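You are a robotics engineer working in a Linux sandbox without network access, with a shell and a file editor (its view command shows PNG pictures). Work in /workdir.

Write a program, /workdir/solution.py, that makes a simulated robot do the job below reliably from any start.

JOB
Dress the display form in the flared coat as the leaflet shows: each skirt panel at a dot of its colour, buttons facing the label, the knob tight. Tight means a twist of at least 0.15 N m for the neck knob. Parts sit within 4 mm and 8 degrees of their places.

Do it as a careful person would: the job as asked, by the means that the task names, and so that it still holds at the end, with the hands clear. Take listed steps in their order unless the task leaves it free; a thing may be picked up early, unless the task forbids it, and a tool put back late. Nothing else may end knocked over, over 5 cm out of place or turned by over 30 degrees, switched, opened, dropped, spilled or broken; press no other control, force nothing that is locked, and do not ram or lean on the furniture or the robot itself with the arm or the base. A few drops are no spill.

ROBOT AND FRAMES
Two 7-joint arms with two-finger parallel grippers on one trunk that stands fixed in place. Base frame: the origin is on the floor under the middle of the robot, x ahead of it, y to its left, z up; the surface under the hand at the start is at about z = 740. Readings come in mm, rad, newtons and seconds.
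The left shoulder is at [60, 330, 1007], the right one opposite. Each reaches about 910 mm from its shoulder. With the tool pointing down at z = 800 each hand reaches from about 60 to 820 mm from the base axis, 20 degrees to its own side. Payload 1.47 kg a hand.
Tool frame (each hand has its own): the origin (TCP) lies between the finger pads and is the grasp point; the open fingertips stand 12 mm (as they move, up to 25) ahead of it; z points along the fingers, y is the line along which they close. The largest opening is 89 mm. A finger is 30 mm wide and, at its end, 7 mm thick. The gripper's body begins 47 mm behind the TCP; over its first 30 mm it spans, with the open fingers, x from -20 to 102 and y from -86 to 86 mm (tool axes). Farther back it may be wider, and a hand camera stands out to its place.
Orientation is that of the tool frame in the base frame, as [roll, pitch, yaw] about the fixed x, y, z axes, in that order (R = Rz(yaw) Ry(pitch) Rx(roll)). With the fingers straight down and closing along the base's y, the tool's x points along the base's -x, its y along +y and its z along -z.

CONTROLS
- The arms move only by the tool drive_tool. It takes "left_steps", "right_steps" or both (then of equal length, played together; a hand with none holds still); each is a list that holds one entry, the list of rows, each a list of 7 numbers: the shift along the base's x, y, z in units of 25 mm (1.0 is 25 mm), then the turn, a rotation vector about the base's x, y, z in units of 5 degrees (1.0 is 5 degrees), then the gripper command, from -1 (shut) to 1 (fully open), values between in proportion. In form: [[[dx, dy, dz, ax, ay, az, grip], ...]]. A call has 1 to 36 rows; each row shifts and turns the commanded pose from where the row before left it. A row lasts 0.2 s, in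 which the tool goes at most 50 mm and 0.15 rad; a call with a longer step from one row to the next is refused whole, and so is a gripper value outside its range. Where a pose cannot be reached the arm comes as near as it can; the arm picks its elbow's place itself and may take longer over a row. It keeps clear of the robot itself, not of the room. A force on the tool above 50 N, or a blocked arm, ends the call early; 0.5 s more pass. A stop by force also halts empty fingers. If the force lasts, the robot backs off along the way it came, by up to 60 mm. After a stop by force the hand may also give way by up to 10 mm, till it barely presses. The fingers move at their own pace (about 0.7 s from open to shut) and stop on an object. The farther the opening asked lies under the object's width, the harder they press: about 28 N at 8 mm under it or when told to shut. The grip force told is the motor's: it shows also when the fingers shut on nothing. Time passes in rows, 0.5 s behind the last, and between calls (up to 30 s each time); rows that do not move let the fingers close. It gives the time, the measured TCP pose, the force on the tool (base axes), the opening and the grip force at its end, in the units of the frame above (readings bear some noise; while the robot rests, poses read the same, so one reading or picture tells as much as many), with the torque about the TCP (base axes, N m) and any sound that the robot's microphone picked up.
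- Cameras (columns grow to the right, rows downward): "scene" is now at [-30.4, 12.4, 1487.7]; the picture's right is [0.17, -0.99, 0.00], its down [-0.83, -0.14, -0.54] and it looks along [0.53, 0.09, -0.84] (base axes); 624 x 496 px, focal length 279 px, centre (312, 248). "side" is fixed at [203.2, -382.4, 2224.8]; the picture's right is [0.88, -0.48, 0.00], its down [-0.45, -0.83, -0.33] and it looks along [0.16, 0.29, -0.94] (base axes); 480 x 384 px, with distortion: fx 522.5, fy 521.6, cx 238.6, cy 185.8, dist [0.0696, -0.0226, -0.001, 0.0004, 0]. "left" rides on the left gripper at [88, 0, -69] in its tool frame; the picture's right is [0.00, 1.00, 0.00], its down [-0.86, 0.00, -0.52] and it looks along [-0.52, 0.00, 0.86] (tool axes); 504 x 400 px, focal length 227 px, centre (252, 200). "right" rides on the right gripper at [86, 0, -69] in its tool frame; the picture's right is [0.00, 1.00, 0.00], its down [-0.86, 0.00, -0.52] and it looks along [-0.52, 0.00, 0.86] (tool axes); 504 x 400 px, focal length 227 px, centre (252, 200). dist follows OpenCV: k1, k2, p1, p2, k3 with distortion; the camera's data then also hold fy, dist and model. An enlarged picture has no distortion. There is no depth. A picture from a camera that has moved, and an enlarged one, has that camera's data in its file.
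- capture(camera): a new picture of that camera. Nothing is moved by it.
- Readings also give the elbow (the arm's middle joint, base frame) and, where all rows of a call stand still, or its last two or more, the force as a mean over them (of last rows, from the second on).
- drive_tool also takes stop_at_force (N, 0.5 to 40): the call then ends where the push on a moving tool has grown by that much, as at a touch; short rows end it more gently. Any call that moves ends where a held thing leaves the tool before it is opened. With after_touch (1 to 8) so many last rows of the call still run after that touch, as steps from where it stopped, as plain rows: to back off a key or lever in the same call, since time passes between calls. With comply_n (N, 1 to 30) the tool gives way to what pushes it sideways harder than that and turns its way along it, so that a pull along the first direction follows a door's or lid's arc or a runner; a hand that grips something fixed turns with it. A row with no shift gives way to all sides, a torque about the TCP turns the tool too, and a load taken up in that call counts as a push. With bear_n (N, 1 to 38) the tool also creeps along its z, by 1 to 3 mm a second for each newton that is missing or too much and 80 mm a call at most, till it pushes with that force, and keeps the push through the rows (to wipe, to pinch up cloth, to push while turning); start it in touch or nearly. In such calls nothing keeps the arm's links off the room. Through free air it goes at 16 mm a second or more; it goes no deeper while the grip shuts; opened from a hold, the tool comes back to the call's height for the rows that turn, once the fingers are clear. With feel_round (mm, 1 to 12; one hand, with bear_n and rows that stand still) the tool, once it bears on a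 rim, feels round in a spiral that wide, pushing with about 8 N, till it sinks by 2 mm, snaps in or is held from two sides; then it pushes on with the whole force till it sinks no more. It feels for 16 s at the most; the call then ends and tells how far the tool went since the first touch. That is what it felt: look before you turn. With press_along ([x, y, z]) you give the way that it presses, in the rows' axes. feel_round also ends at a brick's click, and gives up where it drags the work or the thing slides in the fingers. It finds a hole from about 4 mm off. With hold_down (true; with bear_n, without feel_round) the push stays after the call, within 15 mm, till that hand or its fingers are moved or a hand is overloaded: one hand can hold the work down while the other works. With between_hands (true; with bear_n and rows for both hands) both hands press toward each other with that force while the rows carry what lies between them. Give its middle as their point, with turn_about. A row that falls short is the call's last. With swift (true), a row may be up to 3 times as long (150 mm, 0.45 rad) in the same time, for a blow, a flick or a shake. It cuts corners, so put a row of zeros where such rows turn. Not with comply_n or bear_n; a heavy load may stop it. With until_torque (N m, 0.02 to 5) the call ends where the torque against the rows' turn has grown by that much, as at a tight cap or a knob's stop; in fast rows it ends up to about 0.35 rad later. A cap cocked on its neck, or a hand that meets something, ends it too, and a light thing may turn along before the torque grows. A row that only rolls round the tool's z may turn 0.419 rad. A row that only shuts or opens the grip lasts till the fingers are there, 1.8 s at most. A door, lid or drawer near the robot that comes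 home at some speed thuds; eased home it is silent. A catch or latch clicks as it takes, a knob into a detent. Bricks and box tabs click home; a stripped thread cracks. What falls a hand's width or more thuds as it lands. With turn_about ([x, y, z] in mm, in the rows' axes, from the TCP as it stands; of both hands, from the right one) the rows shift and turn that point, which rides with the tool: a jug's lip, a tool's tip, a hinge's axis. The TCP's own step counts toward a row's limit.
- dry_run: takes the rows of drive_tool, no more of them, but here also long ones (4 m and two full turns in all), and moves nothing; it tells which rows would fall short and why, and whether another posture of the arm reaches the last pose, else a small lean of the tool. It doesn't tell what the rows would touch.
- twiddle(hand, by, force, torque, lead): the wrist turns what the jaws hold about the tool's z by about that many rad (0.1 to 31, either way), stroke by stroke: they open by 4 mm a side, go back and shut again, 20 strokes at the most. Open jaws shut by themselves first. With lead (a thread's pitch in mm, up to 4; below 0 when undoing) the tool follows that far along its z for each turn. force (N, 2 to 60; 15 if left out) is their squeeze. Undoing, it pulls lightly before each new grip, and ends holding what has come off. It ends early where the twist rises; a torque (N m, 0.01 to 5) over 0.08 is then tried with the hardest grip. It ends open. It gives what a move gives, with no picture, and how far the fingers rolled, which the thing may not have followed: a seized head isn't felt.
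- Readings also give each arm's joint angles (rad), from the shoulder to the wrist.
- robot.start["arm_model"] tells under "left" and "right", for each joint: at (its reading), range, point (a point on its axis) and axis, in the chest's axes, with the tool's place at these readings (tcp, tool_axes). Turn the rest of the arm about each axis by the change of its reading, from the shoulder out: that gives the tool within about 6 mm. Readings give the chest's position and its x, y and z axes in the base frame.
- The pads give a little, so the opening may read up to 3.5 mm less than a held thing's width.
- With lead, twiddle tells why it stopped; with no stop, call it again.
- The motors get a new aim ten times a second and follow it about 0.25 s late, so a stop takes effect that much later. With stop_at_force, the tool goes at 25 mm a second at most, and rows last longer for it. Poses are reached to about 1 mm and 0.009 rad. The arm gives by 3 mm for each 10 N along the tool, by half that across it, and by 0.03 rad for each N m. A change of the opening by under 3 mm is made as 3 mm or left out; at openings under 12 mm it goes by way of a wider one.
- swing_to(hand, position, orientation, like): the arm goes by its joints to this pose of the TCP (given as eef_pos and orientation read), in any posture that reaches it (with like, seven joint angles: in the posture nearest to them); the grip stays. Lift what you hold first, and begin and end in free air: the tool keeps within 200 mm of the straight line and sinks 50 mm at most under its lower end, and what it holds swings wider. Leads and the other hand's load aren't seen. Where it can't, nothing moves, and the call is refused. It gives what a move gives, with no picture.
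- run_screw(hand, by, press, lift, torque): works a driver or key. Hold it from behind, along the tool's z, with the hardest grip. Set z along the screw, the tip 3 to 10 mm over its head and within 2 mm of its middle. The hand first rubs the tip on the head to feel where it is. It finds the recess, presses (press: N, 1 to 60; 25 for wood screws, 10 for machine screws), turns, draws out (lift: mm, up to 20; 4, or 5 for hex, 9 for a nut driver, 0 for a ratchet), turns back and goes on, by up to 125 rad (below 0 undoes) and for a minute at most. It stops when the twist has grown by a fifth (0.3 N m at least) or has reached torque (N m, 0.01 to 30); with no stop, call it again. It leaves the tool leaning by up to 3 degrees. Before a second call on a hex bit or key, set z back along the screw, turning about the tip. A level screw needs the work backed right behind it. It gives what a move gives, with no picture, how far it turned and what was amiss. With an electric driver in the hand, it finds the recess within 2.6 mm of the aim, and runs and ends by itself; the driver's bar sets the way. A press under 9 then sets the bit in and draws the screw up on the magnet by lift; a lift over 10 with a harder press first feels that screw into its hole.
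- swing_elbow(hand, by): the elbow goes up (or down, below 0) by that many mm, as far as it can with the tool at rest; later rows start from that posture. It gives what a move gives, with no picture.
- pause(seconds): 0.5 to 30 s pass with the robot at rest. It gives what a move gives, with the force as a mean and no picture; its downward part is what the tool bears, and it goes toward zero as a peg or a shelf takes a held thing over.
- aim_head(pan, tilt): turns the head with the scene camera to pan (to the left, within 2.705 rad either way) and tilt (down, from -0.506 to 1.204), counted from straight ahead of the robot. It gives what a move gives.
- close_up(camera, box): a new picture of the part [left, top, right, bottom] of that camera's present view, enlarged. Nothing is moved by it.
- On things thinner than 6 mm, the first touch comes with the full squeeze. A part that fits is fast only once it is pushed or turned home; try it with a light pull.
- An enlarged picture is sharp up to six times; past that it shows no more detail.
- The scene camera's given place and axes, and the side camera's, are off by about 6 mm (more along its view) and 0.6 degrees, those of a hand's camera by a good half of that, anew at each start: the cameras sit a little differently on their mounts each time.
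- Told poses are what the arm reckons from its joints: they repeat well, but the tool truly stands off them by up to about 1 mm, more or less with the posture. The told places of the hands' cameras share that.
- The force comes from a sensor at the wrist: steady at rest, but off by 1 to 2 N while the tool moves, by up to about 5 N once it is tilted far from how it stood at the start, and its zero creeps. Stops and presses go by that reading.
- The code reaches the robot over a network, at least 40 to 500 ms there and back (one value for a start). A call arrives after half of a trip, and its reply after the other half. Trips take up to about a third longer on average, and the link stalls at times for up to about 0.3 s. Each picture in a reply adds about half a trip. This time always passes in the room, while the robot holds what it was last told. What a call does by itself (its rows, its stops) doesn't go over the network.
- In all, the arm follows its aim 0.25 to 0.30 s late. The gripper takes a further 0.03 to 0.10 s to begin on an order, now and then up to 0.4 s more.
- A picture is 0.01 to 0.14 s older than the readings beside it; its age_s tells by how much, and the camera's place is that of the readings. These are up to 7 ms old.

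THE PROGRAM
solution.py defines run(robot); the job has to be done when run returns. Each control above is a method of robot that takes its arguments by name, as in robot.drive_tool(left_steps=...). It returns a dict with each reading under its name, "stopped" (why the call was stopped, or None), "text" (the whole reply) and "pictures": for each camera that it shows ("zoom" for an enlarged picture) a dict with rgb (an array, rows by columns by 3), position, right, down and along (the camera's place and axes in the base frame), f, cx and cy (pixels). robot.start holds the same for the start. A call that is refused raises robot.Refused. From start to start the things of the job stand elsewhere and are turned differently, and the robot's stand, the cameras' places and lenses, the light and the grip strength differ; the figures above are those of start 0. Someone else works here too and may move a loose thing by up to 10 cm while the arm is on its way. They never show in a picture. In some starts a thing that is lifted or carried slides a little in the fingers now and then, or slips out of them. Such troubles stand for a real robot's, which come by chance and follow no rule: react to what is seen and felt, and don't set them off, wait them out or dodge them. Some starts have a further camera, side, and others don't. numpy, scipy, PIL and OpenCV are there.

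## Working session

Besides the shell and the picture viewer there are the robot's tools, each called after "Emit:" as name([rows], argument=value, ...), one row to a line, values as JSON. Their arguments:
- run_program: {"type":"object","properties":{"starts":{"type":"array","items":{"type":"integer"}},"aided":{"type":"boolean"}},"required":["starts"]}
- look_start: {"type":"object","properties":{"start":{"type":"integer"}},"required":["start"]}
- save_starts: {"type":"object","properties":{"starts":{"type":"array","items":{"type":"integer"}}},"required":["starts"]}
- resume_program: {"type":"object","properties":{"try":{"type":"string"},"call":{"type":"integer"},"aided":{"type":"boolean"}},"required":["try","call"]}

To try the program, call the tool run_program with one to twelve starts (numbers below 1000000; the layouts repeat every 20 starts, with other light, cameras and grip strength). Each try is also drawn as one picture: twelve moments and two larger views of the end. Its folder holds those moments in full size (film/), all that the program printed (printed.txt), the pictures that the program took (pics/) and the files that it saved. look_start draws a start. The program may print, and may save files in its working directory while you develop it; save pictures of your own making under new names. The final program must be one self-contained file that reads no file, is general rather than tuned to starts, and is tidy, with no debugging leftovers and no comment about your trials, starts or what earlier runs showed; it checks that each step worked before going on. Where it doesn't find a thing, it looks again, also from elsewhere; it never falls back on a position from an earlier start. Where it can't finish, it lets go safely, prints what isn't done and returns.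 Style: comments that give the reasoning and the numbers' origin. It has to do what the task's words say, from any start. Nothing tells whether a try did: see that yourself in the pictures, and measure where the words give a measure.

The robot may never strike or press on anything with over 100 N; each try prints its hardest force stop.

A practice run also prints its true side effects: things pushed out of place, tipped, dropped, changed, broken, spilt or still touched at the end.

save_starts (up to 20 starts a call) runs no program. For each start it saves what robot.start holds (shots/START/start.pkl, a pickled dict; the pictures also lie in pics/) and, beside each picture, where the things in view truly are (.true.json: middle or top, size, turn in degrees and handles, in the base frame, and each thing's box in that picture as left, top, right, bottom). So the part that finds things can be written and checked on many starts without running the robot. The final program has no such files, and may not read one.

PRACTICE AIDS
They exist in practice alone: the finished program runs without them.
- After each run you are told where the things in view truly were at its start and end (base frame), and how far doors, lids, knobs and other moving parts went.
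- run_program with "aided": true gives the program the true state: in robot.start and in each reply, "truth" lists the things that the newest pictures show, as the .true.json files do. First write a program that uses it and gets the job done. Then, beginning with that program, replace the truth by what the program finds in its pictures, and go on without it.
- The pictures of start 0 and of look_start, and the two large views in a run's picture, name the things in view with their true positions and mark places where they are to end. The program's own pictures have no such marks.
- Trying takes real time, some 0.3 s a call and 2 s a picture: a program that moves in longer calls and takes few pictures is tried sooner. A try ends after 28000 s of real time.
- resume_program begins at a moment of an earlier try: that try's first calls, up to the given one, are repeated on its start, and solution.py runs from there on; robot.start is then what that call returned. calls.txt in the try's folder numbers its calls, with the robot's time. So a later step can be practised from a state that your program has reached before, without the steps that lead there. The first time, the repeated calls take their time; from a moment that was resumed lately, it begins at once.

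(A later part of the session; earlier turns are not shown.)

```bash
cd /workdir; sed -n 200,400p src/d_arm.py; cat src/f_plan.py
```

```text
    def rough_balls(self, q):
        """The links and four balls for the hand: enough to keep the robot clear of itself."""
        hand = np.array([(0, 0, -110, 58), (88, 0, -69, 24), (0, 48, -35, 52), (0, -48, -35, 52)], float)
        _, _, _, p, R = self.frames(q)
        return np.concatenate([self.link_balls(q), carried(hand, R, p)], -2)

    def room_for_links(self, q, obstacles, other):
        """The least gap between the links and the room, or within the robot, for postures (n, 7), with the
        other arm in the posture other. The robot's own guard wants some 40 mm more between its parts."""
        balls = self.rough_balls(q)
        trunk = [column(pose(self.shoulder - 300 * Z), 75, 90, 370)]
        mast = [column(shift(-45, 0, 700), 55, 55, 900), column(shift(-30, 0, 1400), 130, 130, 250)]
        return np.min([clearance(balls[:, :-4], obstacles), clearance(balls, mast), clearance(balls[:, 8:], trunk) - 25,
                       ball_gap(balls[:, -4:], balls[:, :11]), ball_gap(balls[:, 12:], balls[:, :3]),
                       ball_gap(balls, self.other.rough_balls(other)) - 55], 0)

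    def best_postures(self, T, obstacles, near=None, other=None, count=1):
        """The most comfortable clear postures at T with their costs: far from the joints' limits and
        from singular postures, the elbow up, and not far from the posture near."""
        q = self.postures(T)
        for barred in self.barred:
            q = q[np.abs(q - barred).max(1) > 0.5]
        if not len(q):
            return []
        R, elbow, wrist, p, _ = self.frames(q)
        cost = (12 * np.clip(0.35 - self.slack(q), 0, 1) + 5 * np.clip(0.85 - q[:, 3], 0, 1)
                + np.clip(1150 - elbow[:, 2], 0, 500) / 120 + np.clip(200 - self.side * elbow[:, 1], 0, 500) / 100)
        if near is not None:
            cost += 0.25 * np.abs(q - near).sum(1)
        order = np.argsort(cost)
        order = np.r_[order[:24:2], order[24::max(1, len(q) // 30)]]
        q, cost = q[order], cost[order]
        joints = np.stack([R[j + 1][order][:, :, 1 if j % 2 else 2] for j in range(7)], 1)
        pivots = np.stack([np.broadcast_to(self.shoulder, (len(q), 3))] * 3
                          + [elbow[order], wrist[order], wrist[order], p[order]], 1)
        jacobian = np.concatenate([np.cross(joints, T[:3, 3] - pivots) / 300, joints], -1)
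        room = self.room_for_links(q, obstacles, self.other.q if other is None else other)
        cost += 25 * np.clip(0.15 - np.linalg.svd(jacobian, compute_uv=False)[:, -1], 0, 1)
        cost += np.clip(45 - room, 0, 45) / 15
        chosen = []
        for i in np.argsort(cost):
            if room[i] > 10 and all(np.abs(q[i] - c).max() > 0.7 for c, _ in chosen) and len(chosen) < count:
                chosen.append((q[i], cost[i]))
        return chosen

    def follow(self, q, path, obstacles, other):
        """The posture in which straight moves from q through these poses end, or None if they can't."""
        for T in path:
            start = self.tool_at(q)
            distance, angle = gap(start, T)
            n = int(max(distance / 50, angle / 0.3)) + 1
            for i in range(1, n + 1):
                options = self.postures(between(start, T, i / n), 0.015)
                if not len(options):
                    return None
                moved = np.linalg.norm(options - q, axis=1)
                q = options[moved.argmin()]
                if moved.min() > 0.75 or self.room_for_links(q[None], obstacles, other)[0] < 6:
                    return None
        return q

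    # --- motion

    def room(self, q, obstacles):
        """The least gap for the whole arm and its load. The robot guards against itself as well, so
        less room is asked for there."""
        _, _, _, p, R = self.frames(q)
        hand = carried(np.vstack([hand_balls(self.width), self.load]), R, p)
        return np.min([clearance(hand, obstacles), clearance(self.link_balls(q), obstacles),
                       self.room_for_links(q, [], self.other.q) + 15], 0)

    def strays(self, *route):
        """How far the TCP leaves the box between the ends of a route of postures. What slips out of the
        hand should fall a short way, and onto the table, so this is kept small."""
        p = self.frames(np.vstack([np.linspace(a, b, 12) for a, b in zip(route, route[1:])]))[3]
        return np.linalg.norm(p - np.clip(p, np.minimum(p[0], p[-1]), np.maximum(p[0], p[-1])), axis=1).max()

    def route(self, goal, obstacles):
        """Postures that lead from here to the goal with 25 mm to spare (14 if need be), except near the
        ends, or None. Postures above the ends, and then some picked at random between them, are joined
        to those that can be reached from either end."""
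        ends, rng = np.array([self.q, goal]), np.random.default_rng(0)
        margins, spare = self.room(ends, obstacles) - 3, 25

        def clear(a, b):
            q = np.linspace(a, b, int(np.abs(b - a) @ [700, 700, 500, 550, 300, 320, 110] / 22) + 3)
            needed = np.minimum((margins + 20 * np.abs(q[:, None] - ends).sum(2)).min(1), spare)
            return all(np.all(self.room(q[k::3], obstacles) >= needed[k::3]) for k in (1, 0, 2))

        trees, best, least = [[[end]] for end in ends], None, np.inf
        if clear(*ends):
            best, least = list(ends), self.strays(*ends)
        above = [self.follow(end, [shift(z=rise) @ self.tool_at(end)], [], self.other.q) for rise in (60, 130, 220) for end in ends]
        anchors = [q for q in above if q is not None] + list(ends)
        for i in range(1000):
            if best and (not len(self.load) or least < 40 + i / 3):
                break
            spare = 25 if i < 200 else 14
            a, b = rng.choice(anchors, 2)
            via = a + rng.uniform(-0.1, 1.1) * (b - a) + rng.normal(size=7) * min(0.1 + i / 600, 1.0)
            if i % 200 < len(anchors) - 2:
                via = anchors[i % 200]
            elif i % 3 == 2:
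                via = trees[i % 2][rng.integers(len(trees[i % 2]))][-1] + 0.3 * rng.normal(size=7)
            if self.slack(via) < 0.06 or via[3] < 0.6 or self.strays(ends[0], via, goal) > least or self.room(via[None], obstacles) < spare:
                continue
            halves = []
            for tree in trees:
                nearest = min(tree, key=lambda way: np.abs(way[-1] - via).sum())
                for way in tree[:1] + [nearest] * (nearest is not tree[0]):
                    if clear(way[-1], via):
                        halves.append(way)
                        tree.append(way + [via])
                        break
            if len(halves) == 2 and self.strays(*(route := halves[0] + [via] + halves[1][::-1])) < least:
                best, least = route, self.strays(*route)
        return best and best[1:]

    def swing(self, goal, obstacles):
        """Goes to a posture along a clear route."""
        if np.abs(goal - self.q).max() < 0.01:
            return
        route = self.route(goal, obstacles)
        if route is None or not all(self._leg(q) for q in route):
            self.barred.append(goal)
            raise Failed(f"there is no clear way for the {self.name} arm")

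    def _leg(self, q, halvings=5):
        """swing_to chooses its own way once the joints' straight way strays or sinks too far, so a leg
        is halved till it stays well inside those bounds, and also where swing_to refuses it."""
        start, T = self.q, self.tool_at(q)
        p = self.frames(np.linspace(start, q, 15))[3]
        strays = np.linalg.norm(p - np.linspace(p[0], p[-1], 15), axis=1).max()
        if strays < 110 and p[:, 2].min() > min(p[0, 2], p[-1, 2]) - 25:
            try:
                reply = self.rig.call("swing_to", hand=self.name, position=T[:3, 3].tolist(), like=q.tolist(),
                                      orientation=Rotation.from_matrix(T[:3, :3]).as_euler("xyz").tolist())
                self.aim = self.tool if reply["stopped"] else T
                if reply["stopped"]:
                    raise Failed(f"the {self.name} arm's swing ended early: {reply['stopped']}")
                return np.abs(self.q - q).max() < 0.7
            except self.rig.robot.Refused:
                if np.abs(q - start).max() < 0.3 or not halvings:       # so short a leg is as good as straight
                    return self.move(T) and gap(self.tool, T)[0] < 6
        return halvings > 0 and self._leg((start + q) / 2, halvings - 1) and self._leg(q, halvings - 1)

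    def drive(self, steps, **options):
        """Plays steps (shift in mm, rotation vector in rad) at the opening last asked for. Tells
        whether they ran to their end."""
        rows = [[*(s[:3] / 25), *(s[3:] / (5 * DEG)), 2 * self.order / OPEN - 1] for s in steps]
        for i in range(0, len(rows), 36):
            if self.rig.call("drive_tool", **{f"{self.name}_steps": [np.array(rows[i:i + 36]).tolist()]}, **options)["stopped"]:
                self.aim = self.tool
                return False
        return True

    def move(self, *path, speed=100.0, trim=False, **options):
        """Straight moves through these poses at about so many mm a second. The robot adds each row to
        its last aim, not to where the tool is; trim makes up for what the tool has lagged behind."""
        here, steps = self.aim, []
        if trim or max(gap(here, self.tool) * np.array([1, 100])) > 2.5:
            here = self.tool
        for T in path:
            step = np.r_[T[:3, 3] - here[:3, 3], rotvec(T[:3, :3] @ here[:3, :3].T)]
            n = int(max(np.linalg.norm(step[:3]), 200 * np.linalg.norm(step[3:])) / (0.2 * speed)) + 1
            steps += [step / n] * n
            self.aim = pose(self.aim[:3, 3] + step[:3], spin(step[3:]) @ self.aim[:3, :3])
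            here = T
        if max(gap(self.aim, here) * np.array([1, 100])) > 2.5:
            self.aim = here
        return self.drive(steps, **options)

    def grip(self, width):
        if width != self.order:
            self.order = float(np.clip(width, 0, OPEN))
            self.drive([np.zeros(6)])
        return self.width


def camera_pose(picture):
    return pose(picture["position"], axes(picture["along"], picture["right"]))


class Rig:
    """The robot with its newest readings."""

    def __init__(self, robot):
        self.robot, self.now = robot, dict(robot.start)
        self.arms = {name: Arm(self, name) for name in HANDS}

    def call(self, control, **arguments):
        reply = getattr(self.robot, control)(**arguments)
        self.now.update(reply)
        return reply
# ---------------------------------------------------------------------------------------------
# Planning: which arm takes a thing, and how, so that it can also put it where it goes
# ---------------------------------------------------------------------------------------------

# T is the tool's pose in the thing's axes; the fingers come and go at the opening.
Grip = namedtuple("Grip", "T width opening cost")
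# A pose T at which a thing is taken or left, and the poses by which it gets from there to free air.
Stop = namedtuple("Stop", "T way thing tag", defaults=(None, None))
# How an arm serves a stop: the step by which the open hand backs off to free air, its posture there,
# and its posture at the end of the way.
Station = namedtuple("Station", "cost arm grip stop back q_back q_out")
Transfer = namedtuple("Transfer", "cost take leave")


def pinch(foot, up, side, lean, width, spare, cost, rise=1.5):
    """A grip on a line that rises from foot. The hand leans toward side, where its camera is, or away
    from it. The pads' lowest corner stays rise above foot, with the line well inside the pads."""
    up, side, way = unit(up), unit(side), 1 if lean >= 0 else -1
    back = np.cos(lean) * up + np.sin(lean) * side
    across = np.cos(lean) * side - np.sin(lean) * up
    corner = foot + rise * up + way * np.interp(abs(lean) / DEG, (0, 12, 45, 78, 90), (15, 7, 0, -7, -15)) * side
    return Grip(pose(corner - way * 15 * across + tip(width) * back, axes(-back, across)), width, width + spare, cost)


def panel_grips(kind):
    """By the rib, with the camera toward the tab: only so does it see the hole and the pin. One that
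    lies rib down is taken by the edges of its narrow end, to be turned over."""
    out, slope = unit([1, 0, FLARE]), unit([-FLARE, 0, 1])
    grips = [pinch(np.array([9.83 - FLARE * z, 0, z]), out, slope, lean * DEG, 10.1, 14, abs(lean) / 25 + extra)
             for z, extra in ((-45, 0), (-75, 0.6)) for lean in (0, 15, 28, 40, -15, -30, -45)]
    for rest in kind.rests[1:]:
        up, plate = rest[2, :3], np.array([8.8 + 22 * FLARE, 0, -22])
        foot, along = plate - apply(rest, plate)[2] * up, slope - (slope @ up) * up
        grips += [pinch(foot, up, np.sign(lean) * along, lean * DEG, 24.5, 20, 3) for lean in (30, 20, -50, -62)]
    return grips


def ring_grips(diameter, leans):
    return [pinch(np.zeros(3), Z, X, lean * DEG, diameter, 14, abs(lean) / 25 + extra, rise)
            for lean in leans for rise, extra in ((1.5, 0), (4.0, 1.5))]


def sleeve_grips():
    """By the top of the tube, from outside and above; or, for one that lies, across the tube's lower part."""
    return [pinch(np.array([9.5, 0, -9]), X, way * Z, way * lean * DEG, 21.4, 12, abs(lean - 50) / 40 + (way < 0))
            for way in (1, -1) for lean in (0, 30, 50, 70, 90)] + [
        pinch(apply(TUBE, (0, 0, -62)) - 9.4 * up, up, way * TUBE[:3, 2], lean * DEG, 19.5, 8, 2 + abs(lean) / 40)
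        for up in (Y, -Y) for way in (1, -1) for lean in (0, 25, -25, 45, -45)]


GRIPS = {
    **{kind: panel_grips(kind) for kind in PANELS.values()},
    BELT: ring_grips(57.8, (-62, -66, 0, -30)),      # only the first two let the post pass the hand
    COLLAR: ring_grips(31.9, (0, 15, -15, 28, -30, -45)),
    DISC: ring_grips(30, (0, 15, -15, 28, -30, -45)),
    KNOB: ring_grips(25.6, (0, 15, -15, 28, -30, -45)),
    BODICE: [pinch(82.8 * Z, Z, heading(a * DEG), lean * DEG, 22, 16, abs(lean) / 30 + abs(np.sin(a * DEG)) / 2, 2.5)
             for a in range(0, 360, 45) for lean in (0, 20, -20, -40) + ((-60, -75, -90, 40, 60) if a % 180 == 0 else ())],
    SLEEVE: sleeve_grips(),
    FORM: [pinch(208 * Z, Z, side, lean * DEG, width, 18, abs(lean) / 40 + extra, 0)
           for side, width, extra in ((Y, 7, 0), (-Y, 7, 0), (X, 12, 0.3), (-X, 12, 0.3)) for lean in (0, 25, -25, 45, -65)],
}


def variants(kind, T):
    """Round things may be held and seated at any turn."""
    return [T @ turn(Z, a * DEG) for a in (range(0, 360, 30) if kind.period == 0 else (0,))]


def carry_cost(arm, a, b):
    return 0.12 * np.abs(b - a).sum() + max(0.0, arm.strays(a, b) - 40) / 50


class Planner:
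    """Plans for one kind of thing and one state of the table."""

    def __init__(self, world, kind):
        self.world, self.kind, self.known = world, kind, {}

    def stations(self, arm, grip, stops):
        """The ways in which an arm can serve any of the stops with this grip."""
        for stop in stops:
            if (arm, id(grip), id(stop)) not in self.known:
                self.known[arm, id(grip), id(stop)] = list(self._stations(arm, grip, stop)), grip, stop
        return [station for stop in stops for station in self.known[arm, id(grip), id(stop)][0]]

    def _stations(self, arm, grip, stop):
        tool = stop.T @ grip.T
        way = [T @ grip.T for T in stop.way]
        if not all(arm.may_reach(T) for T in (tool, way[-1])):
            return
        if self.kind is KNOB and stop.tag and (grip.T[2, 2] > -0.999 or np.hypot(*grip.T[:2, 3]) > 2):
            return      # the wrist can only screw it on about the tool's own axis
        obstacles = self.world.obstacles(but=stop.thing)
        itself = [t.distance for t in self.world.things if t.carrier is stop.thing is not None]
        itself.append(Thing(self.kind, stop.T).distance)
        for back in (shift(z=-d) for d in (45, 70, 100)):
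            if clearance(placed(hand_balls(grip.opening), tool @ back), obstacles + itself) > 18:
                break
        room = 500.0
        for width, path, things in ((grip.opening, [tool @ back], obstacles + itself), (grip.width, way, obstacles)):
            poses = np.array([tool] + [between(A, B, t) for A, B in zip([tool] + path, path)
                                       for t in np.linspace(1, 0, int(gap(A, B)[0] / 15) + 1, endpoint=False)])
            balls = placed(hand_balls(width), poses)
            # The fingers are placed to a millimetre; the rest of the hand is to keep 3 mm more.
            balls[..., 3] += 3 * (balls[..., 3] > 10)
            room = min(room, clearance(balls, things).min())
            if room < 0.5:
                return
        for q, cost in arm.best_postures(tool, obstacles + itself, other=Arm.REST, count=3):
            q_back = arm.follow(q, [tool @ back], obstacles, Arm.REST)
            q_out = None if q_back is None else arm.follow(q, way, obstacles, Arm.REST)
            if q_out is not None:
                yield Station(cost + max(0, 1.3 - room), arm, grip, stop, back, q_back, q_out)

    def delivery(self, arm, grip, targets):
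        """The best station at which an arm can leave what it holds now, or None."""
        return min(self.stations(arm, grip, targets), default=None,
                   key=lambda station: station.cost + carry_cost(arm, arm.q, station.q_out))

    def transfer(self, sources, targets, grips):
        """The cheapest way to take the thing at one of the sources and leave it at one of the targets."""
        best = None
        for grip in sorted(grips, key=lambda g: g.cost):
            if best and best.cost < grip.cost + 2:
                break
            for arm in self.world.arms:
                for take in self.stations(arm, grip, sources):
                    for leave in self.stations(arm, grip, targets):
                        cost = grip.cost + take.cost + leave.cost
                        if best is None or cost < best.cost:
                            cost += carry_cost(arm, take.q_out, leave.q_out)
                            best = Transfer(cost, take, leave) if best is None or cost < best.cost else best
        return best
```

```bash
cd /workdir; cat src/e_world.py
```

```text
# ---------------------------------------------------------------------------------------------
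# The table and what is on it
# ---------------------------------------------------------------------------------------------

# How unsure a pose is before a fit: mm along x, y, z, then rad about them.
RESTING = (5, 5, 1.5, 0.02, 0.02, 0.15)
TIPPED = (5, 5, 4, 0.15, 0.15, 0.15)
SETTLED = (0.3, 0.006)
ASKEW = (10, 0.3)
MAT_THICKNESS = 9.0

# What a picture seems to show at one spot: the ways that a thing may lie there, the likeliest first.
Sighting = namedtuple("Sighting", "merit things view")


class Thing(Body):
    """A thing of the job. It lies by itself, or it rides on a carrier: an arm or another thing."""

    def __init__(self, kind, T):
        self.kind, self.shape = kind, kind.shape
        self.carrier, self.own = None, [Link(T)]
        self.seat, self.sits = None, False      # the seat that it was left in, and whether it sits well

    @property
    def links(self):
        return (self.carrier.links if self.carrier else []) + self.own

    @property
    def middle(self):
        return apply(self.T, self.kind.middle)

    @property
    def corners(self):
        return apply(self.T, self.kind.skin[::len(self.kind.skin) // 150])

    def rides(self, other):
        """Whether it moves with the other, an arm or a thing."""
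        return other is self or (self.carrier is not None and (
            self.carrier is other or (isinstance(self.carrier, Thing) and self.carrier.rides(other))))

    def put(self, T, carrier=None):
        self.carrier = carrier
        self.own = [Link(inv(chained(carrier.links)) @ T if carrier else T)]

    def loosen(self, sigma, frame=None):
        """Lets fits move it by about sigma in a frame's axes; by default, level ones at its middle."""
        frame = pose(self.middle) if frame is None else frame
        base = chained(self.carrier.links) if self.carrier else np.eye(4)
        self.own = [Link(inv(base) @ frame, sigma), Link(inv(frame) @ self.T)]
        return self

    def distance(self, points):
        return self.kind.bulk.distance(apply(inv(self.T), points))


class World:
    def __init__(self, rig):
        self.rig, self.arms = rig, list(rig.arms.values())
        self.things, self.form = [], None
        self.table, self.mat, self.mat_half = 740.0, None, None
        self.scene_camera = Link(camera_pose(rig.now["pictures"]["scene"]), (7.0, 0.011))
        self.casts = {}
        # Till it has been seen, everything as high as the form may stand anywhere on the table.
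        self.clutter = [Shape().box(320, 1300, -900, 900, 440, 1040)]

    def obstacles(self, but=None):
        """All that stands still, without one thing and what rides on it."""
        ground = [lambda points: points[..., 2] - self.table]
        if self.mat is not None:
            ground.append(block(self.mat @ shift(z=-20), np.r_[self.mat_half + 1.5, 20]))
        standing = [t for t in self.things if not any(map(t.rides, (but, *self.arms)))]
        return ground + [t.distance for t in self.clutter + standing]

    def beyond_mat(self, points):
        """How far points lie outside the mat's outline; below zero inside it."""
        return (np.abs(apply(inv(self.mat), points)[..., :2]) - self.mat_half).max(-1)

    def over_table(self, point):
        """The table's front edge is near the mat's; to the sides and behind it reaches farther."""
        return self.beyond_mat(point) < 200 and apply(inv(self.mat), point)[0] > -self.mat_half[0] - 40

    def set_down(self, kind, T):
        """T, raised or lowered till the thing touches the mat or the table."""
        skin = apply(T, kind.skin)
        return shift(z=np.max(self.table + MAT_THICKNESS * (self.beyond_mat(skin) < 0) - skin[:, 2])) @ T

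    # --- pictures

    def blockers(self):
        return self.things + [Body(Balls(np.vstack([arm.balls() for arm in self.arms])))]

    def photo(self, arm, points=None, margin=10.0):
        """A picture from an arm's camera, or without an arm from the head's, enlarged to show the
        points with a margin (mm) round them."""
        name = arm.name if arm else "scene"
        # Calibrated on the form alone, the head's camera stays some mm off elsewhere, picture by picture.
        head = Link(self.scene_camera.T, (1.5, 0.002)) if self.scene_camera.sigma is None else self.scene_camera
        links = arm.links + [arm.mount] if arm else [head]
        whole = self.rig.robot.start["pictures"][name]
        size = np.array(whole["rgb"].shape[1::-1])
        c = apply(inv(chained(links)), np.zeros((0, 3)) if points is None else points)
        c = c[c[:, 2] > 30]
        share = 1.0
        if len(c):
            pixels = np.clip(whole["f"] * c[:, :2] / c[:, 2:] + [whole["cx"], whole["cy"]], 0, size)
            extent = np.ptp(pixels, axis=0) + 2 * margin * whole["f"] / np.median(c[:, 2])
            share = max(1 / 6, *(extent / size))     # it is sharp up to six times
        if share > 0.9:
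            picture = self.rig.call("capture", camera=name)["pictures"][name]
        else:
            corner = np.clip((pixels.min(0) + pixels.max(0) - share * size) / 2, 0, (1 - share) * size)
            box = [int(v) for v in (*corner, *(corner + share * size))]
            picture = self.rig.call("close_up", camera=name, box=box)["pictures"]["zoom"]
        if name not in self.casts:
            # Each camera's first picture shows the mat, the greenest thing by far.
            tint = tints(cv2.blur(picture["rgb"], (5, 5))[::2, ::2]).reshape(-1, 3)
            tint = tint[tint[:, 2] > 3.6]
            self.casts[name] = np.median(tint[tint[:, 0] < np.percentile(tint[:, 0], 1.5) + 0.06], 0) - MAT_TINT
        return View(picture, links, self.blockers(), self.casts[name])

    def park(self, arm):
        if np.abs(arm.q - Arm.REST).max() > 0.5 or gap(arm.tool, arm.tool_at(Arm.REST))[0] > 40:
            arm.swing(Arm.REST, self.obstacles())

    def vantage(self, arm, centre, distance, directions, sights=None, rolls=range(0, 360, 40)):
        """Brings an arm's camera to look at centre from the best of these directions that it can
        reach. Gives the direction, or None. Of the points in sights, most must then be in view."""
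        obstacles, options = self.obstacles(), []
        held = [t.distance for t in self.things if t.carrier is arm.other]
        blockers = [b for b in self.things if b.carrier is not arm] + [Body(Balls(arm.other.balls()))]
        for rank, direction in enumerate(directions):
            eye = centre + distance * direction
            if sights is not None:
                hidden = [b.shape.hides(apply(inv(b.T), sights), apply(inv(b.T), eye)) for b in blockers]
                if np.any(hidden, 0).mean() > 0.3:
                    continue
            for roll in rolls:
                # The fingers fill the picture's lower part, so centre is put a little above its middle.
                C = pose(eye, axes(-direction, np.cross(Z + 1e-3 * X, direction))) @ turn(Z, roll * DEG) @ turn(X, -0.15)
                T = C @ inv(arm.mount.T)
                hand = placed(np.vstack([hand_balls(arm.width), arm.load]), T)
                if clearance(hand, obstacles + held) > 20:
                    options += [(cost + 0.4 * rank, q, direction) for q, cost in arm.best_postures(T, obstacles + held, arm.q)]
            if options and min(o[0] for o in options) < 2.5 + 0.4 * rank:
                break
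        for _, q, direction in sorted(options, key=lambda o: o[0])[:3]:
            if arm.route(q, obstacles + held) is not None:
                arm.swing(q, obstacles + held)
                return direction
        return None

    def overlook(self, centre, distance, elevations, avoid=None, arms=None):
        """Has the nearer hand that can look at a spot, from the side of its shoulder if possible, and
        from well off the direction avoid. Gives the arm and the direction, or None twice."""
        for arm in sorted(arms or self.arms, key=lambda a: np.linalg.norm(a.shoulder - centre)):
            if len(arm.load):
                continue
            home = np.arctan2(*(arm.shoulder - centre)[1::-1])
            directions = [heading(home + a * DEG, e * DEG) for e in elevations for a in (0, 45, -45, 90, -90)]
            directions = [d for d in directions if avoid is None or d @ avoid < np.cos(35 * DEG)]
            self.park(arm.other)
            direction = self.vantage(arm, centre, distance, directions, centre + ring(15, 12, n=6))
            if direction is not None:
                return arm, direction
        return None, None

    # --- finding things

    def ways_to_lie(self, kind, T, eye):
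        """A pose found at the mat's level may truly be on the mat, beside it, or tipped over its edge."""
        middle = apply(T, kind.middle)
        beyond = self.beyond_mat(middle)
        outward = unit([self.beyond_mat(middle + d) - beyond for d in np.eye(3)])
        tipped = -8 < beyond < kind.radius and kind not in (FORM, RACK)
        ways = []
        for angle in (0, 12, 22, 32) if tipped else (0,):
            U = pose(middle) @ turn(np.cross(Z, outward), angle * DEG) @ pose(-middle) @ T
            drop = self.set_down(kind, U)[2, 3] - U[2, 3]
            ways.append((pose(drop * (middle - eye) / (middle - eye)[2]) @ U, TIPPED if tipped or T[2, 2] < 0.3 else RESTING))
        return ways

    @staticmethod
    def colour_share(thing, view):
        """The share of a thing's visible surface that has the right colour; small marks count for more."""
        skin, colours = (a[::len(a) // 800] for a in (thing.kind.skin, thing.kind.colours))
        likeness, seen = view.colours(apply(thing.T, skin), thing)
        seen &= ~thing.shape.hides(skin, apply(inv(thing.T), view.T[:3, 3])) & (colours != ANY)
        # Points that crowd together in the picture, as on a surface seen edge-on, count as one.
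        cells = np.round(view.project(apply(thing.T, skin)) / (4 * view.scale(thing.middle))) @ [1, 1e4]
        _, cell = np.unique(cells, return_inverse=True)
        weight = seen / np.maximum(np.bincount(cell, seen), 1)[cell]
        weight /= np.sqrt(np.bincount(colours, weight, 6) + 1)[colours]
        return weight @ likeness[np.arange(len(skin)), colours] / (weight.sum() + 1e-9)

    def merit(self, thing, views, doubt):
        """Fits a thing to pictures. Gives the share of its edges that were found, less where its colours
        are wrong. A true fit has about 0.9, a false one under 0.6."""
        shares, counts = np.array(fit([(view, thing) for view in views], doubt, 5)).T
        shares *= [min(1.0, self.colour_share(thing, view) / 0.7) for view in views]
        return shares @ counts / max(counts.sum(), 25)

    @staticmethod
    def evidence(merit, thing, views):
        """The plain back of a panel fits the outline of its front as well, so of two fits the better is
        the one that explains more edges. The way that a thing lies in the kit is a little likelier."""
        count = sum(len(view.outline(thing)[0]) for view in views)
        return (merit - 0.3) * count ** 0.4 * (1.1 if thing.kind.lying(thing.T) is thing.kind.rests[0] else 1)

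    def taken(self, kind, T):
        return any(np.mean(t.distance(apply(T, kind.skin[::20])) < 0) > 0.3 for t in self.things)

    def sighting(self, kind, view, spot):
        """Fits a kind of thing to the picture at one spot, in each way that it can lie."""
        tried, fits = [], []
        for _, T in sorted(colour_search(view, kind, np.r_[spot[:2], self.mat[2, 3]], 25), key=lambda g: -g[0]):
            alike = [U for U in tried if kind.lying(U) is kind.lying(T)]
            if len(alike) < 3 and all(max(gap(T, U) * np.array([1, kind.radius])) > 15 for U in alike):
                tried.append(T)
                for U, sigma in self.ways_to_lie(kind, T, view.T[:3, 3]):
                    thing = Thing(kind, U).loosen(sigma)
                    slide(view, thing, thing.own[0], 5)
                    fits.append((self.merit(thing, [view], 4), thing))
        fits.sort(key=lambda f: -self.evidence(*f, [view]))
        return Sighting(fits[0][0] if fits else 0, [thing for _, thing in fits[:5]], view)

    def sightings(self, kind, view, centres, half, count=1):
        """Looks for so many things of a kind in a picture, round these spots. Gives all that may be one."""
        guesses = [g for c in centres for g in colour_search(view, kind, np.r_[c[:2], self.mat[2, 3]], half)]
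        tried, found = [], []
        for _, T in sorted(guesses, key=lambda g: -g[0]):
            spot = apply(T, kind.middle)
            if all(np.linalg.norm(spot - s) > 30 for s in tried) and self.over_table(spot) and not self.taken(kind, T):
                tried.append(spot)
                found.append(self.sighting(kind, view, spot))
                if len(found) >= count + 6 or sum(s.merit > 0.86 for s in found) >= count:
                    break
        return [s for s in found if s.merit > 0.3]

    def second_look(self, sighting):
        """Looks at the spot from nearby and from another side. Two pictures also give the pose of a thing
        that leans on something: the best fit so far is jolted and fitted again. Gives the thing, or None."""
        kind, spot, views = sighting.things[0].kind, sighting.things[0].middle, [sighting.view]
        arm, _ = self.overlook(spot, 230, (55, 70, 40), avoid=unit(views[0].T[:3, 3] - spot))
        guesses = [thing.T for thing in sighting.things]
        if arm:
            views.append(self.photo(arm, spot + ring(kind.radius, 0, n=8), 35))
            guesses += [thing.T for thing in self.sighting(kind, views[1], spot).things]
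        rng, best = np.random.default_rng(0), (-np.inf, 0, None)
        for i in range(len(guesses) + 50):
            if i < len(guesses):
                thing = Thing(kind, guesses[i]).loosen(TIPPED)
            elif arm and best[1] < 0.84:
                T = (best[2].T if i % 2 else guesses[rng.integers(len(guesses))]) @ pose(kind.middle)
                T = T @ pose(rng.normal(0, 6, 3), spin(rng.normal(0, 10 / kind.radius, 3))) @ pose(-kind.middle)
                thing = Thing(kind, T).loosen(ASKEW)
                slide(views[i // 2 % 2], thing, thing.own[0], 8)
            else:
                break
            merit = self.merit(thing, views, 6)
            best = max(best, (self.evidence(merit, thing, views), merit, thing), key=lambda b: b[0])
        return best[2] if best[1] > 0.68 else None

    def tiles(self, rows, columns):
        """Spots spread over the mat and the table beside and behind it."""
        x, y = self.mat_half
        return [apply(self.mat, (u, v, 0)) for u in np.linspace(-x - 30, x + 130, 2 * rows + 1)[1::2]
                for v in np.linspace(-y - 170, y + 170, 2 * columns + 1)[1::2]]

    def search(self, kinds, near=None):
        """Finds one thing for each entry of kinds and adds it to the things: first with the head's camera,
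        then from above with a hand's, and then once more from a lower angle. Gives the kinds not found."""
        missing = list(kinds)

        def add(thing, views):
            if thing and not self.taken(thing.kind, thing.T):
                thing.put(thing.T)
                missing.remove(thing.kind)
                for things in (self.things, *(view.blockers for view in views)):
                    things.append(thing)

        def look(pictures, half):
            views, doubtful = [view for view, _ in pictures], []
            for kind in dict.fromkeys(missing):
                seen = [s for view, centres in pictures for s in self.sightings(kind, view, centres, half, missing.count(kind))]
                for sighting in sorted(seen, key=lambda s: -s.merit):
                    # One picture will do for a thing that lies untouched, the way that the kit is laid out.
                    thing = sighting.things[0]
                    if near is None and sighting.merit > 0.74 and kind.lying(thing.T) is kind.rests[0] and kind in missing:
                        add(thing, views)
                    else:
                        doubtful.append(sighting)
            looks = len(missing) + 1
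            for sighting in sorted(doubtful, key=lambda s: -s.merit):
                thing = sighting.things[0]
                if looks and thing.kind in missing and not self.taken(thing.kind, thing.T):
                    looks -= 1
                    add(self.second_look(sighting), views)

        tiles = np.array(self.tiles(2, 4))
        if near is None:
            for arm in self.arms:
                self.park(arm)
            look([(self.photo(None, centres, 170), centres) for centres in (tiles[[0, 1, 4, 5]], tiles[[2, 3, 6, 7]])], 160)
            spots = sorted(tiles, key=lambda c: (c[0] > self.mat[0, 3], -abs(c[1] - self.mat[1, 3])))
        else:
            spots = [np.r_[near[:2], self.mat[2, 3]]] + sorted(tiles, key=lambda c: np.linalg.norm(c - near))
        for elevations in ((80, 60), (50, 35)):
            for centre in spots:
                if missing and (arm := self.overlook(centre, 380, elevations)[0]):
                    look([(self.photo(arm, centre + ring(210, 0, n=8)), [centre])], 175)
        return missing

    # --- the first look round

    def find_mat(self, view):
        grid = survey_grid(np.array([600, 0, self.table + MAT_THICKNESS]), 340, 2.5)
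        likeness, _ = view.colours(grid)
        green = np.uint8(view.inside(view.project(grid)) & (likeness[..., GREEN] > 0.5))
        _, labels, stats, _ = cv2.connectedComponentsWithStats(cv2.morphologyEx(green, cv2.MORPH_OPEN, np.ones((3, 3))))
        if len(stats) < 2 or stats[1:, 4].max() < 10000:
            raise Failed("the mat is not to be seen")
        (x, y), sides, angle = cv2.minAreaRect(np.float32(grid[labels == 1 + stats[1:, 4].argmax(), :2]))
        quarters = round(angle / 90)
        self.mat = shift(x, y, grid[0, 0, 2]) @ turn(Z, (angle - 90 * quarters) * DEG)
        self.mat_half = np.roll(sides, quarters) / 2 + 1

    def find_form(self):
        """Finds the form, and by seeing it from several sides, how the cameras really sit on their mounts."""
        overview = self.photo(None, apply(self.mat, rectangle(-200, 200, -260, 260, 100)), 60)
        seen = self.sightings(FORM, overview, self.tiles(2, 4)[1:3] + self.tiles(2, 4)[5:7], 160)
        if not seen:
            raise Failed("the display form is not to be seen")
        form = max(seen, key=lambda s: s.merit).things[0]
        self.form, self.things = form, [form]
        # From here on the unseen things are taken to be as high as the sleeve stand, and the leaflet behind.
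        self.clutter = [Shape().box(-600, 600, -900, 900, -125, 125, T=self.mat)
                        .box(self.mat_half[0], 600, -400, 400, 0, 250, T=self.mat)
                        .loft(ring(130, 0), ring(40, 290), T=form.T)]
        centre, views = apply(form.T, (0, 0, 100)), []
        for arm in self.arms:
            self.park(arm.other)
            home, rolls = np.arctan2(*(arm.shoulder - centre)[1::-1]), np.arange(0, 360, 30)
            for swing, elevation in ((-45, 35), (35, 40), (0, 70), (0, 45)):
                directions = [heading(home + (arm.side * -swing + a) * DEG, (elevation + e) * DEG)
                              for a, e in ((0, 0), (15, 8), (-15, 8), (0, 16))]
                # The last view is taken with the hand rolled a quarter turn from the one before.
                if (swing, elevation) == (0, 45) and views:
                    level = axes(-directions[0], np.cross(Z, directions[0]))
                    roll = yaw_of(level.T @ views[-1].T[:3, :3]) / DEG
                    rolls = roll + np.array([70, 100, -70, -100])
                if self.vantage(arm, centre, 340, directions, rolls=rolls) is not None:
                    views.append(self.photo(arm, form.corners, 35))
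            if sum(v.links[-1] is arm.mount for v in views) < 3:
                raise Failed(f"the {arm.name} hand cannot look at the form")
        tries, start = [], form.T
        for yaw in np.arange(0, FACE, 6 * DEG):
            form.put(start @ turn(Z, yaw))
            form.loosen((20, 20, 10, 0.005, 0.005, 0.1))
            tries.append((home_in(views[0], form, form.own[0], 30), form.T))
        T = max(tries, key=lambda t: t[0])[1]
        form.put(pose(T[:3, 3]) @ turn(Z, yaw_of(T)))
        form.loosen((30, 30, 10, 0.001, 0.001, 0.1))
        pairs = [(view, form) for view in views + [overview]]
        for doubt in (22, 8):
            # Each view is first laid on the form by itself; the joint fit then shares out its error.
            for view, _ in pairs:
                link = view.links[0]
                firm, link.sigma = link.sigma, np.repeat((15, 0.012), 3)
                home_in(view, form, link, doubt)
                link.sigma = firm
            fit(pairs, 1.5)
        self.read_marks(views)
        shares = [share for share, _ in fit(pairs, 1.0)]
        if np.median(shares) < 0.6:
            raise Failed("the form does not fit its pictures")
        for arm in self.arms:
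            arm.mount = Link(arm.mount.T)
        self.scene_camera = Link(self.scene_camera.T)
        self.table = form.T[2, 3] - BASE - MAT_THICKNESS

    def find_form_again(self):
        """The form has been pushed by up to 10 cm, with all that is on it."""
        for arm in self.arms:
            if not len(arm.load):
                self.park(arm)
        form = self.form
        start = pose((*form.T[:2, 3], self.table + MAT_THICKNESS + BASE)) @ turn(Z, yaw_of(form.T))
        view, tries = self.photo(None, form.corners, 130), []
        coat = [(view, t) for t in self.things if t.rides(form)]
        for step in survey_grid(np.zeros(3), 3, 36.0).reshape(-1, 3):
            form.put(pose(step) @ start)
            form.loosen((20, 20, 0.5, 0.002, 0.002, 0.1), form.T)
            slide(view, form, form.own[0], 22)
            form.put(pose((*form.T[:2, 3], start[2, 3]), start[:3, :3]))
            form.loosen((10, 10, 0.5, 0.002, 0.002, 0.1), form.T)
            shares, counts = np.array(fit(coat, 4, free=form.own[:1])).T
            tries.append((shares @ counts / max(counts.sum(), 1), form.T))
        share, T = max(tries, key=lambda t: t[0])
        form.put(T if share > 0.55 else start)
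        if share <= 0.55:
            raise Failed("the form is not to be found again")

    def read_marks(self, views):
        """Turns the form's x axis to the gold label on its rim, and reads which faces have the red dots."""
        def shown(points, weights):
            """The mean of a mix of tints over the pictures that show these points."""
            values = np.concatenate([tint[seen] @ weights for tint, seen in (v.surface(self.form, points) for v in views)])
            return values.mean() if len(values) >= len(points) else np.nan

        # The label is yellower and lighter than the dark wood of the rim.
        rim = np.array([100.5 * heading(a * DEG) + z * Z for a in range(-13, 14, 2) for z in (-5, -8, -11)])
        gold = np.array([shown(apply(turn(Z, k * FACE), rim), (0, 1, 0.5)) for k in range(10)])
        if np.nanmax(gold) < np.nanmedian(gold) + 0.14:
            raise Failed("the FRONT label is not to be seen")
        self.form.put(self.form.T @ turn(Z, np.nanargmax(gold) * FACE))
        self.form.loosen((30, 30, 10, 0.001, 0.001, 0.1))
        dots = np.array([dot(k) for k in range(10)])
        first = int(shown(dots[1::2], (1, 0, 0)) > shown(dots[0::2], (1, 0, 0)))
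        self.faces = {RED: range(first, 10, 2), PALE: range(1 - first, 10, 2)}

    def find_clutter(self):
        """What else stands on the table: a heap of red cloth, and behind the mat the printed leaflet."""
        for arm in self.arms:
            self.park(arm)
        view = self.photo(None, np.array(self.tiles(2, 4)[4:]), 200)
        self.clutter = []
        # The cloth is a dome about 70 mm high, so its outline is read at half that height.
        grid = survey_grid(self.mat[:3, 3] + 20 * Z, 200, 4.0)
        likeness, seen = view.colours(grid)
        red = cv2.morphologyEx(np.uint8(seen & (likeness[..., RED] > 0.5)), cv2.MORPH_OPEN, np.ones((5, 5)))
        _, labels, stats, _ = cv2.connectedComponentsWithStats(cv2.morphologyEx(red, cv2.MORPH_CLOSE, np.ones((5, 5))))
        for k in 1 + np.flatnonzero(stats[1:, 4] > 300):
            (x, y), radius = cv2.minEnclosingCircle(np.float32(grid[labels == k, :2]))
            self.clutter.append(Shape().loft(*(ring(share * radius, self.table + z, at=(x, y), n=12) for share, z in ((0.9, 0), (0.5, 75)))))
        # The leaflet's print is the only busy patch there. It leans back from its foot, 240 mm high.
        grid = survey_grid(np.r_[self.mat[:2, 3], self.table], 200, 3.0)
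        likeness, seen = view.colours(grid)
        grey = cv2.remap(view.rgb[..., 1].astype(np.float32), view.project(grid).astype(np.float32), None, cv2.INTER_LINEAR)
        local = apply(inv(self.mat), grid)
        behind = (local[..., 0] > self.mat_half[0] + 8) & (local[..., 0] < self.mat_half[0] + 170)
        plain = cv2.erode(np.uint8(seen & behind & (np.abs(local[..., 1]) < self.mat_half[1] - 60)), np.ones((5, 5)))
        busy = plain & (cv2.morphologyEx(grey, cv2.MORPH_GRADIENT, np.ones((3, 3))) > 25)
        busy &= ~cv2.dilate(np.uint8(likeness[..., RED] > 0.3), np.ones((11, 11)))
        busy = cv2.morphologyEx(cv2.morphologyEx(busy, cv2.MORPH_CLOSE, np.ones((15, 15))), cv2.MORPH_OPEN, np.ones((9, 9)))
        if busy.sum() > 200:
            card = grid[cv2.dilate(busy, np.ones((9, 9))) > 0, :2]
            outline = cv2.approxPolyDP(cv2.convexHull(np.float32(card)), 6, True)[:, 0]
            foot = np.column_stack([outline, np.full(len(outline), self.table)])
            self.clutter.append(Shape().loft(foot, foot + 240 * Z + 50 * self.mat[:3, 0]))

    def survey(self):
        for arm in self.arms:
            arm.move(shift(z=max(0.0, 1130 - arm.tool[2, 3])) @ arm.tool)
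        for arm in sorted(self.arms, key=lambda a: -a.side * a.tool[1, 3]):
            self.park(arm)
        self.find_mat(self.photo(None))
        self.find_form()
        for arm in self.arms:
            self.park(arm)
        self.find_mat(self.photo(None, apply(self.mat, rectangle(*np.outer(self.mat_half, (-1, 1)).ravel(), 0)), 40))
        missing = self.search([RACK, *[PANELS[RED]] * 5, *[PANELS[PALE]] * 5, BELT, BODICE, COLLAR, DISC, KNOB])
        if missing:
            raise Failed("not to be found: " + ", ".join(kind.name for kind in missing))
        rack = self.of(RACK)[0]
        rack.shape = RACK.bulk
        self.things += [Thing(SLEEVE, rack.T @ hook) for hook in HOOKS]
        self.find_clutter()

    def of(self, kind):
        return [t for t in self.things if t.kind is kind]
```

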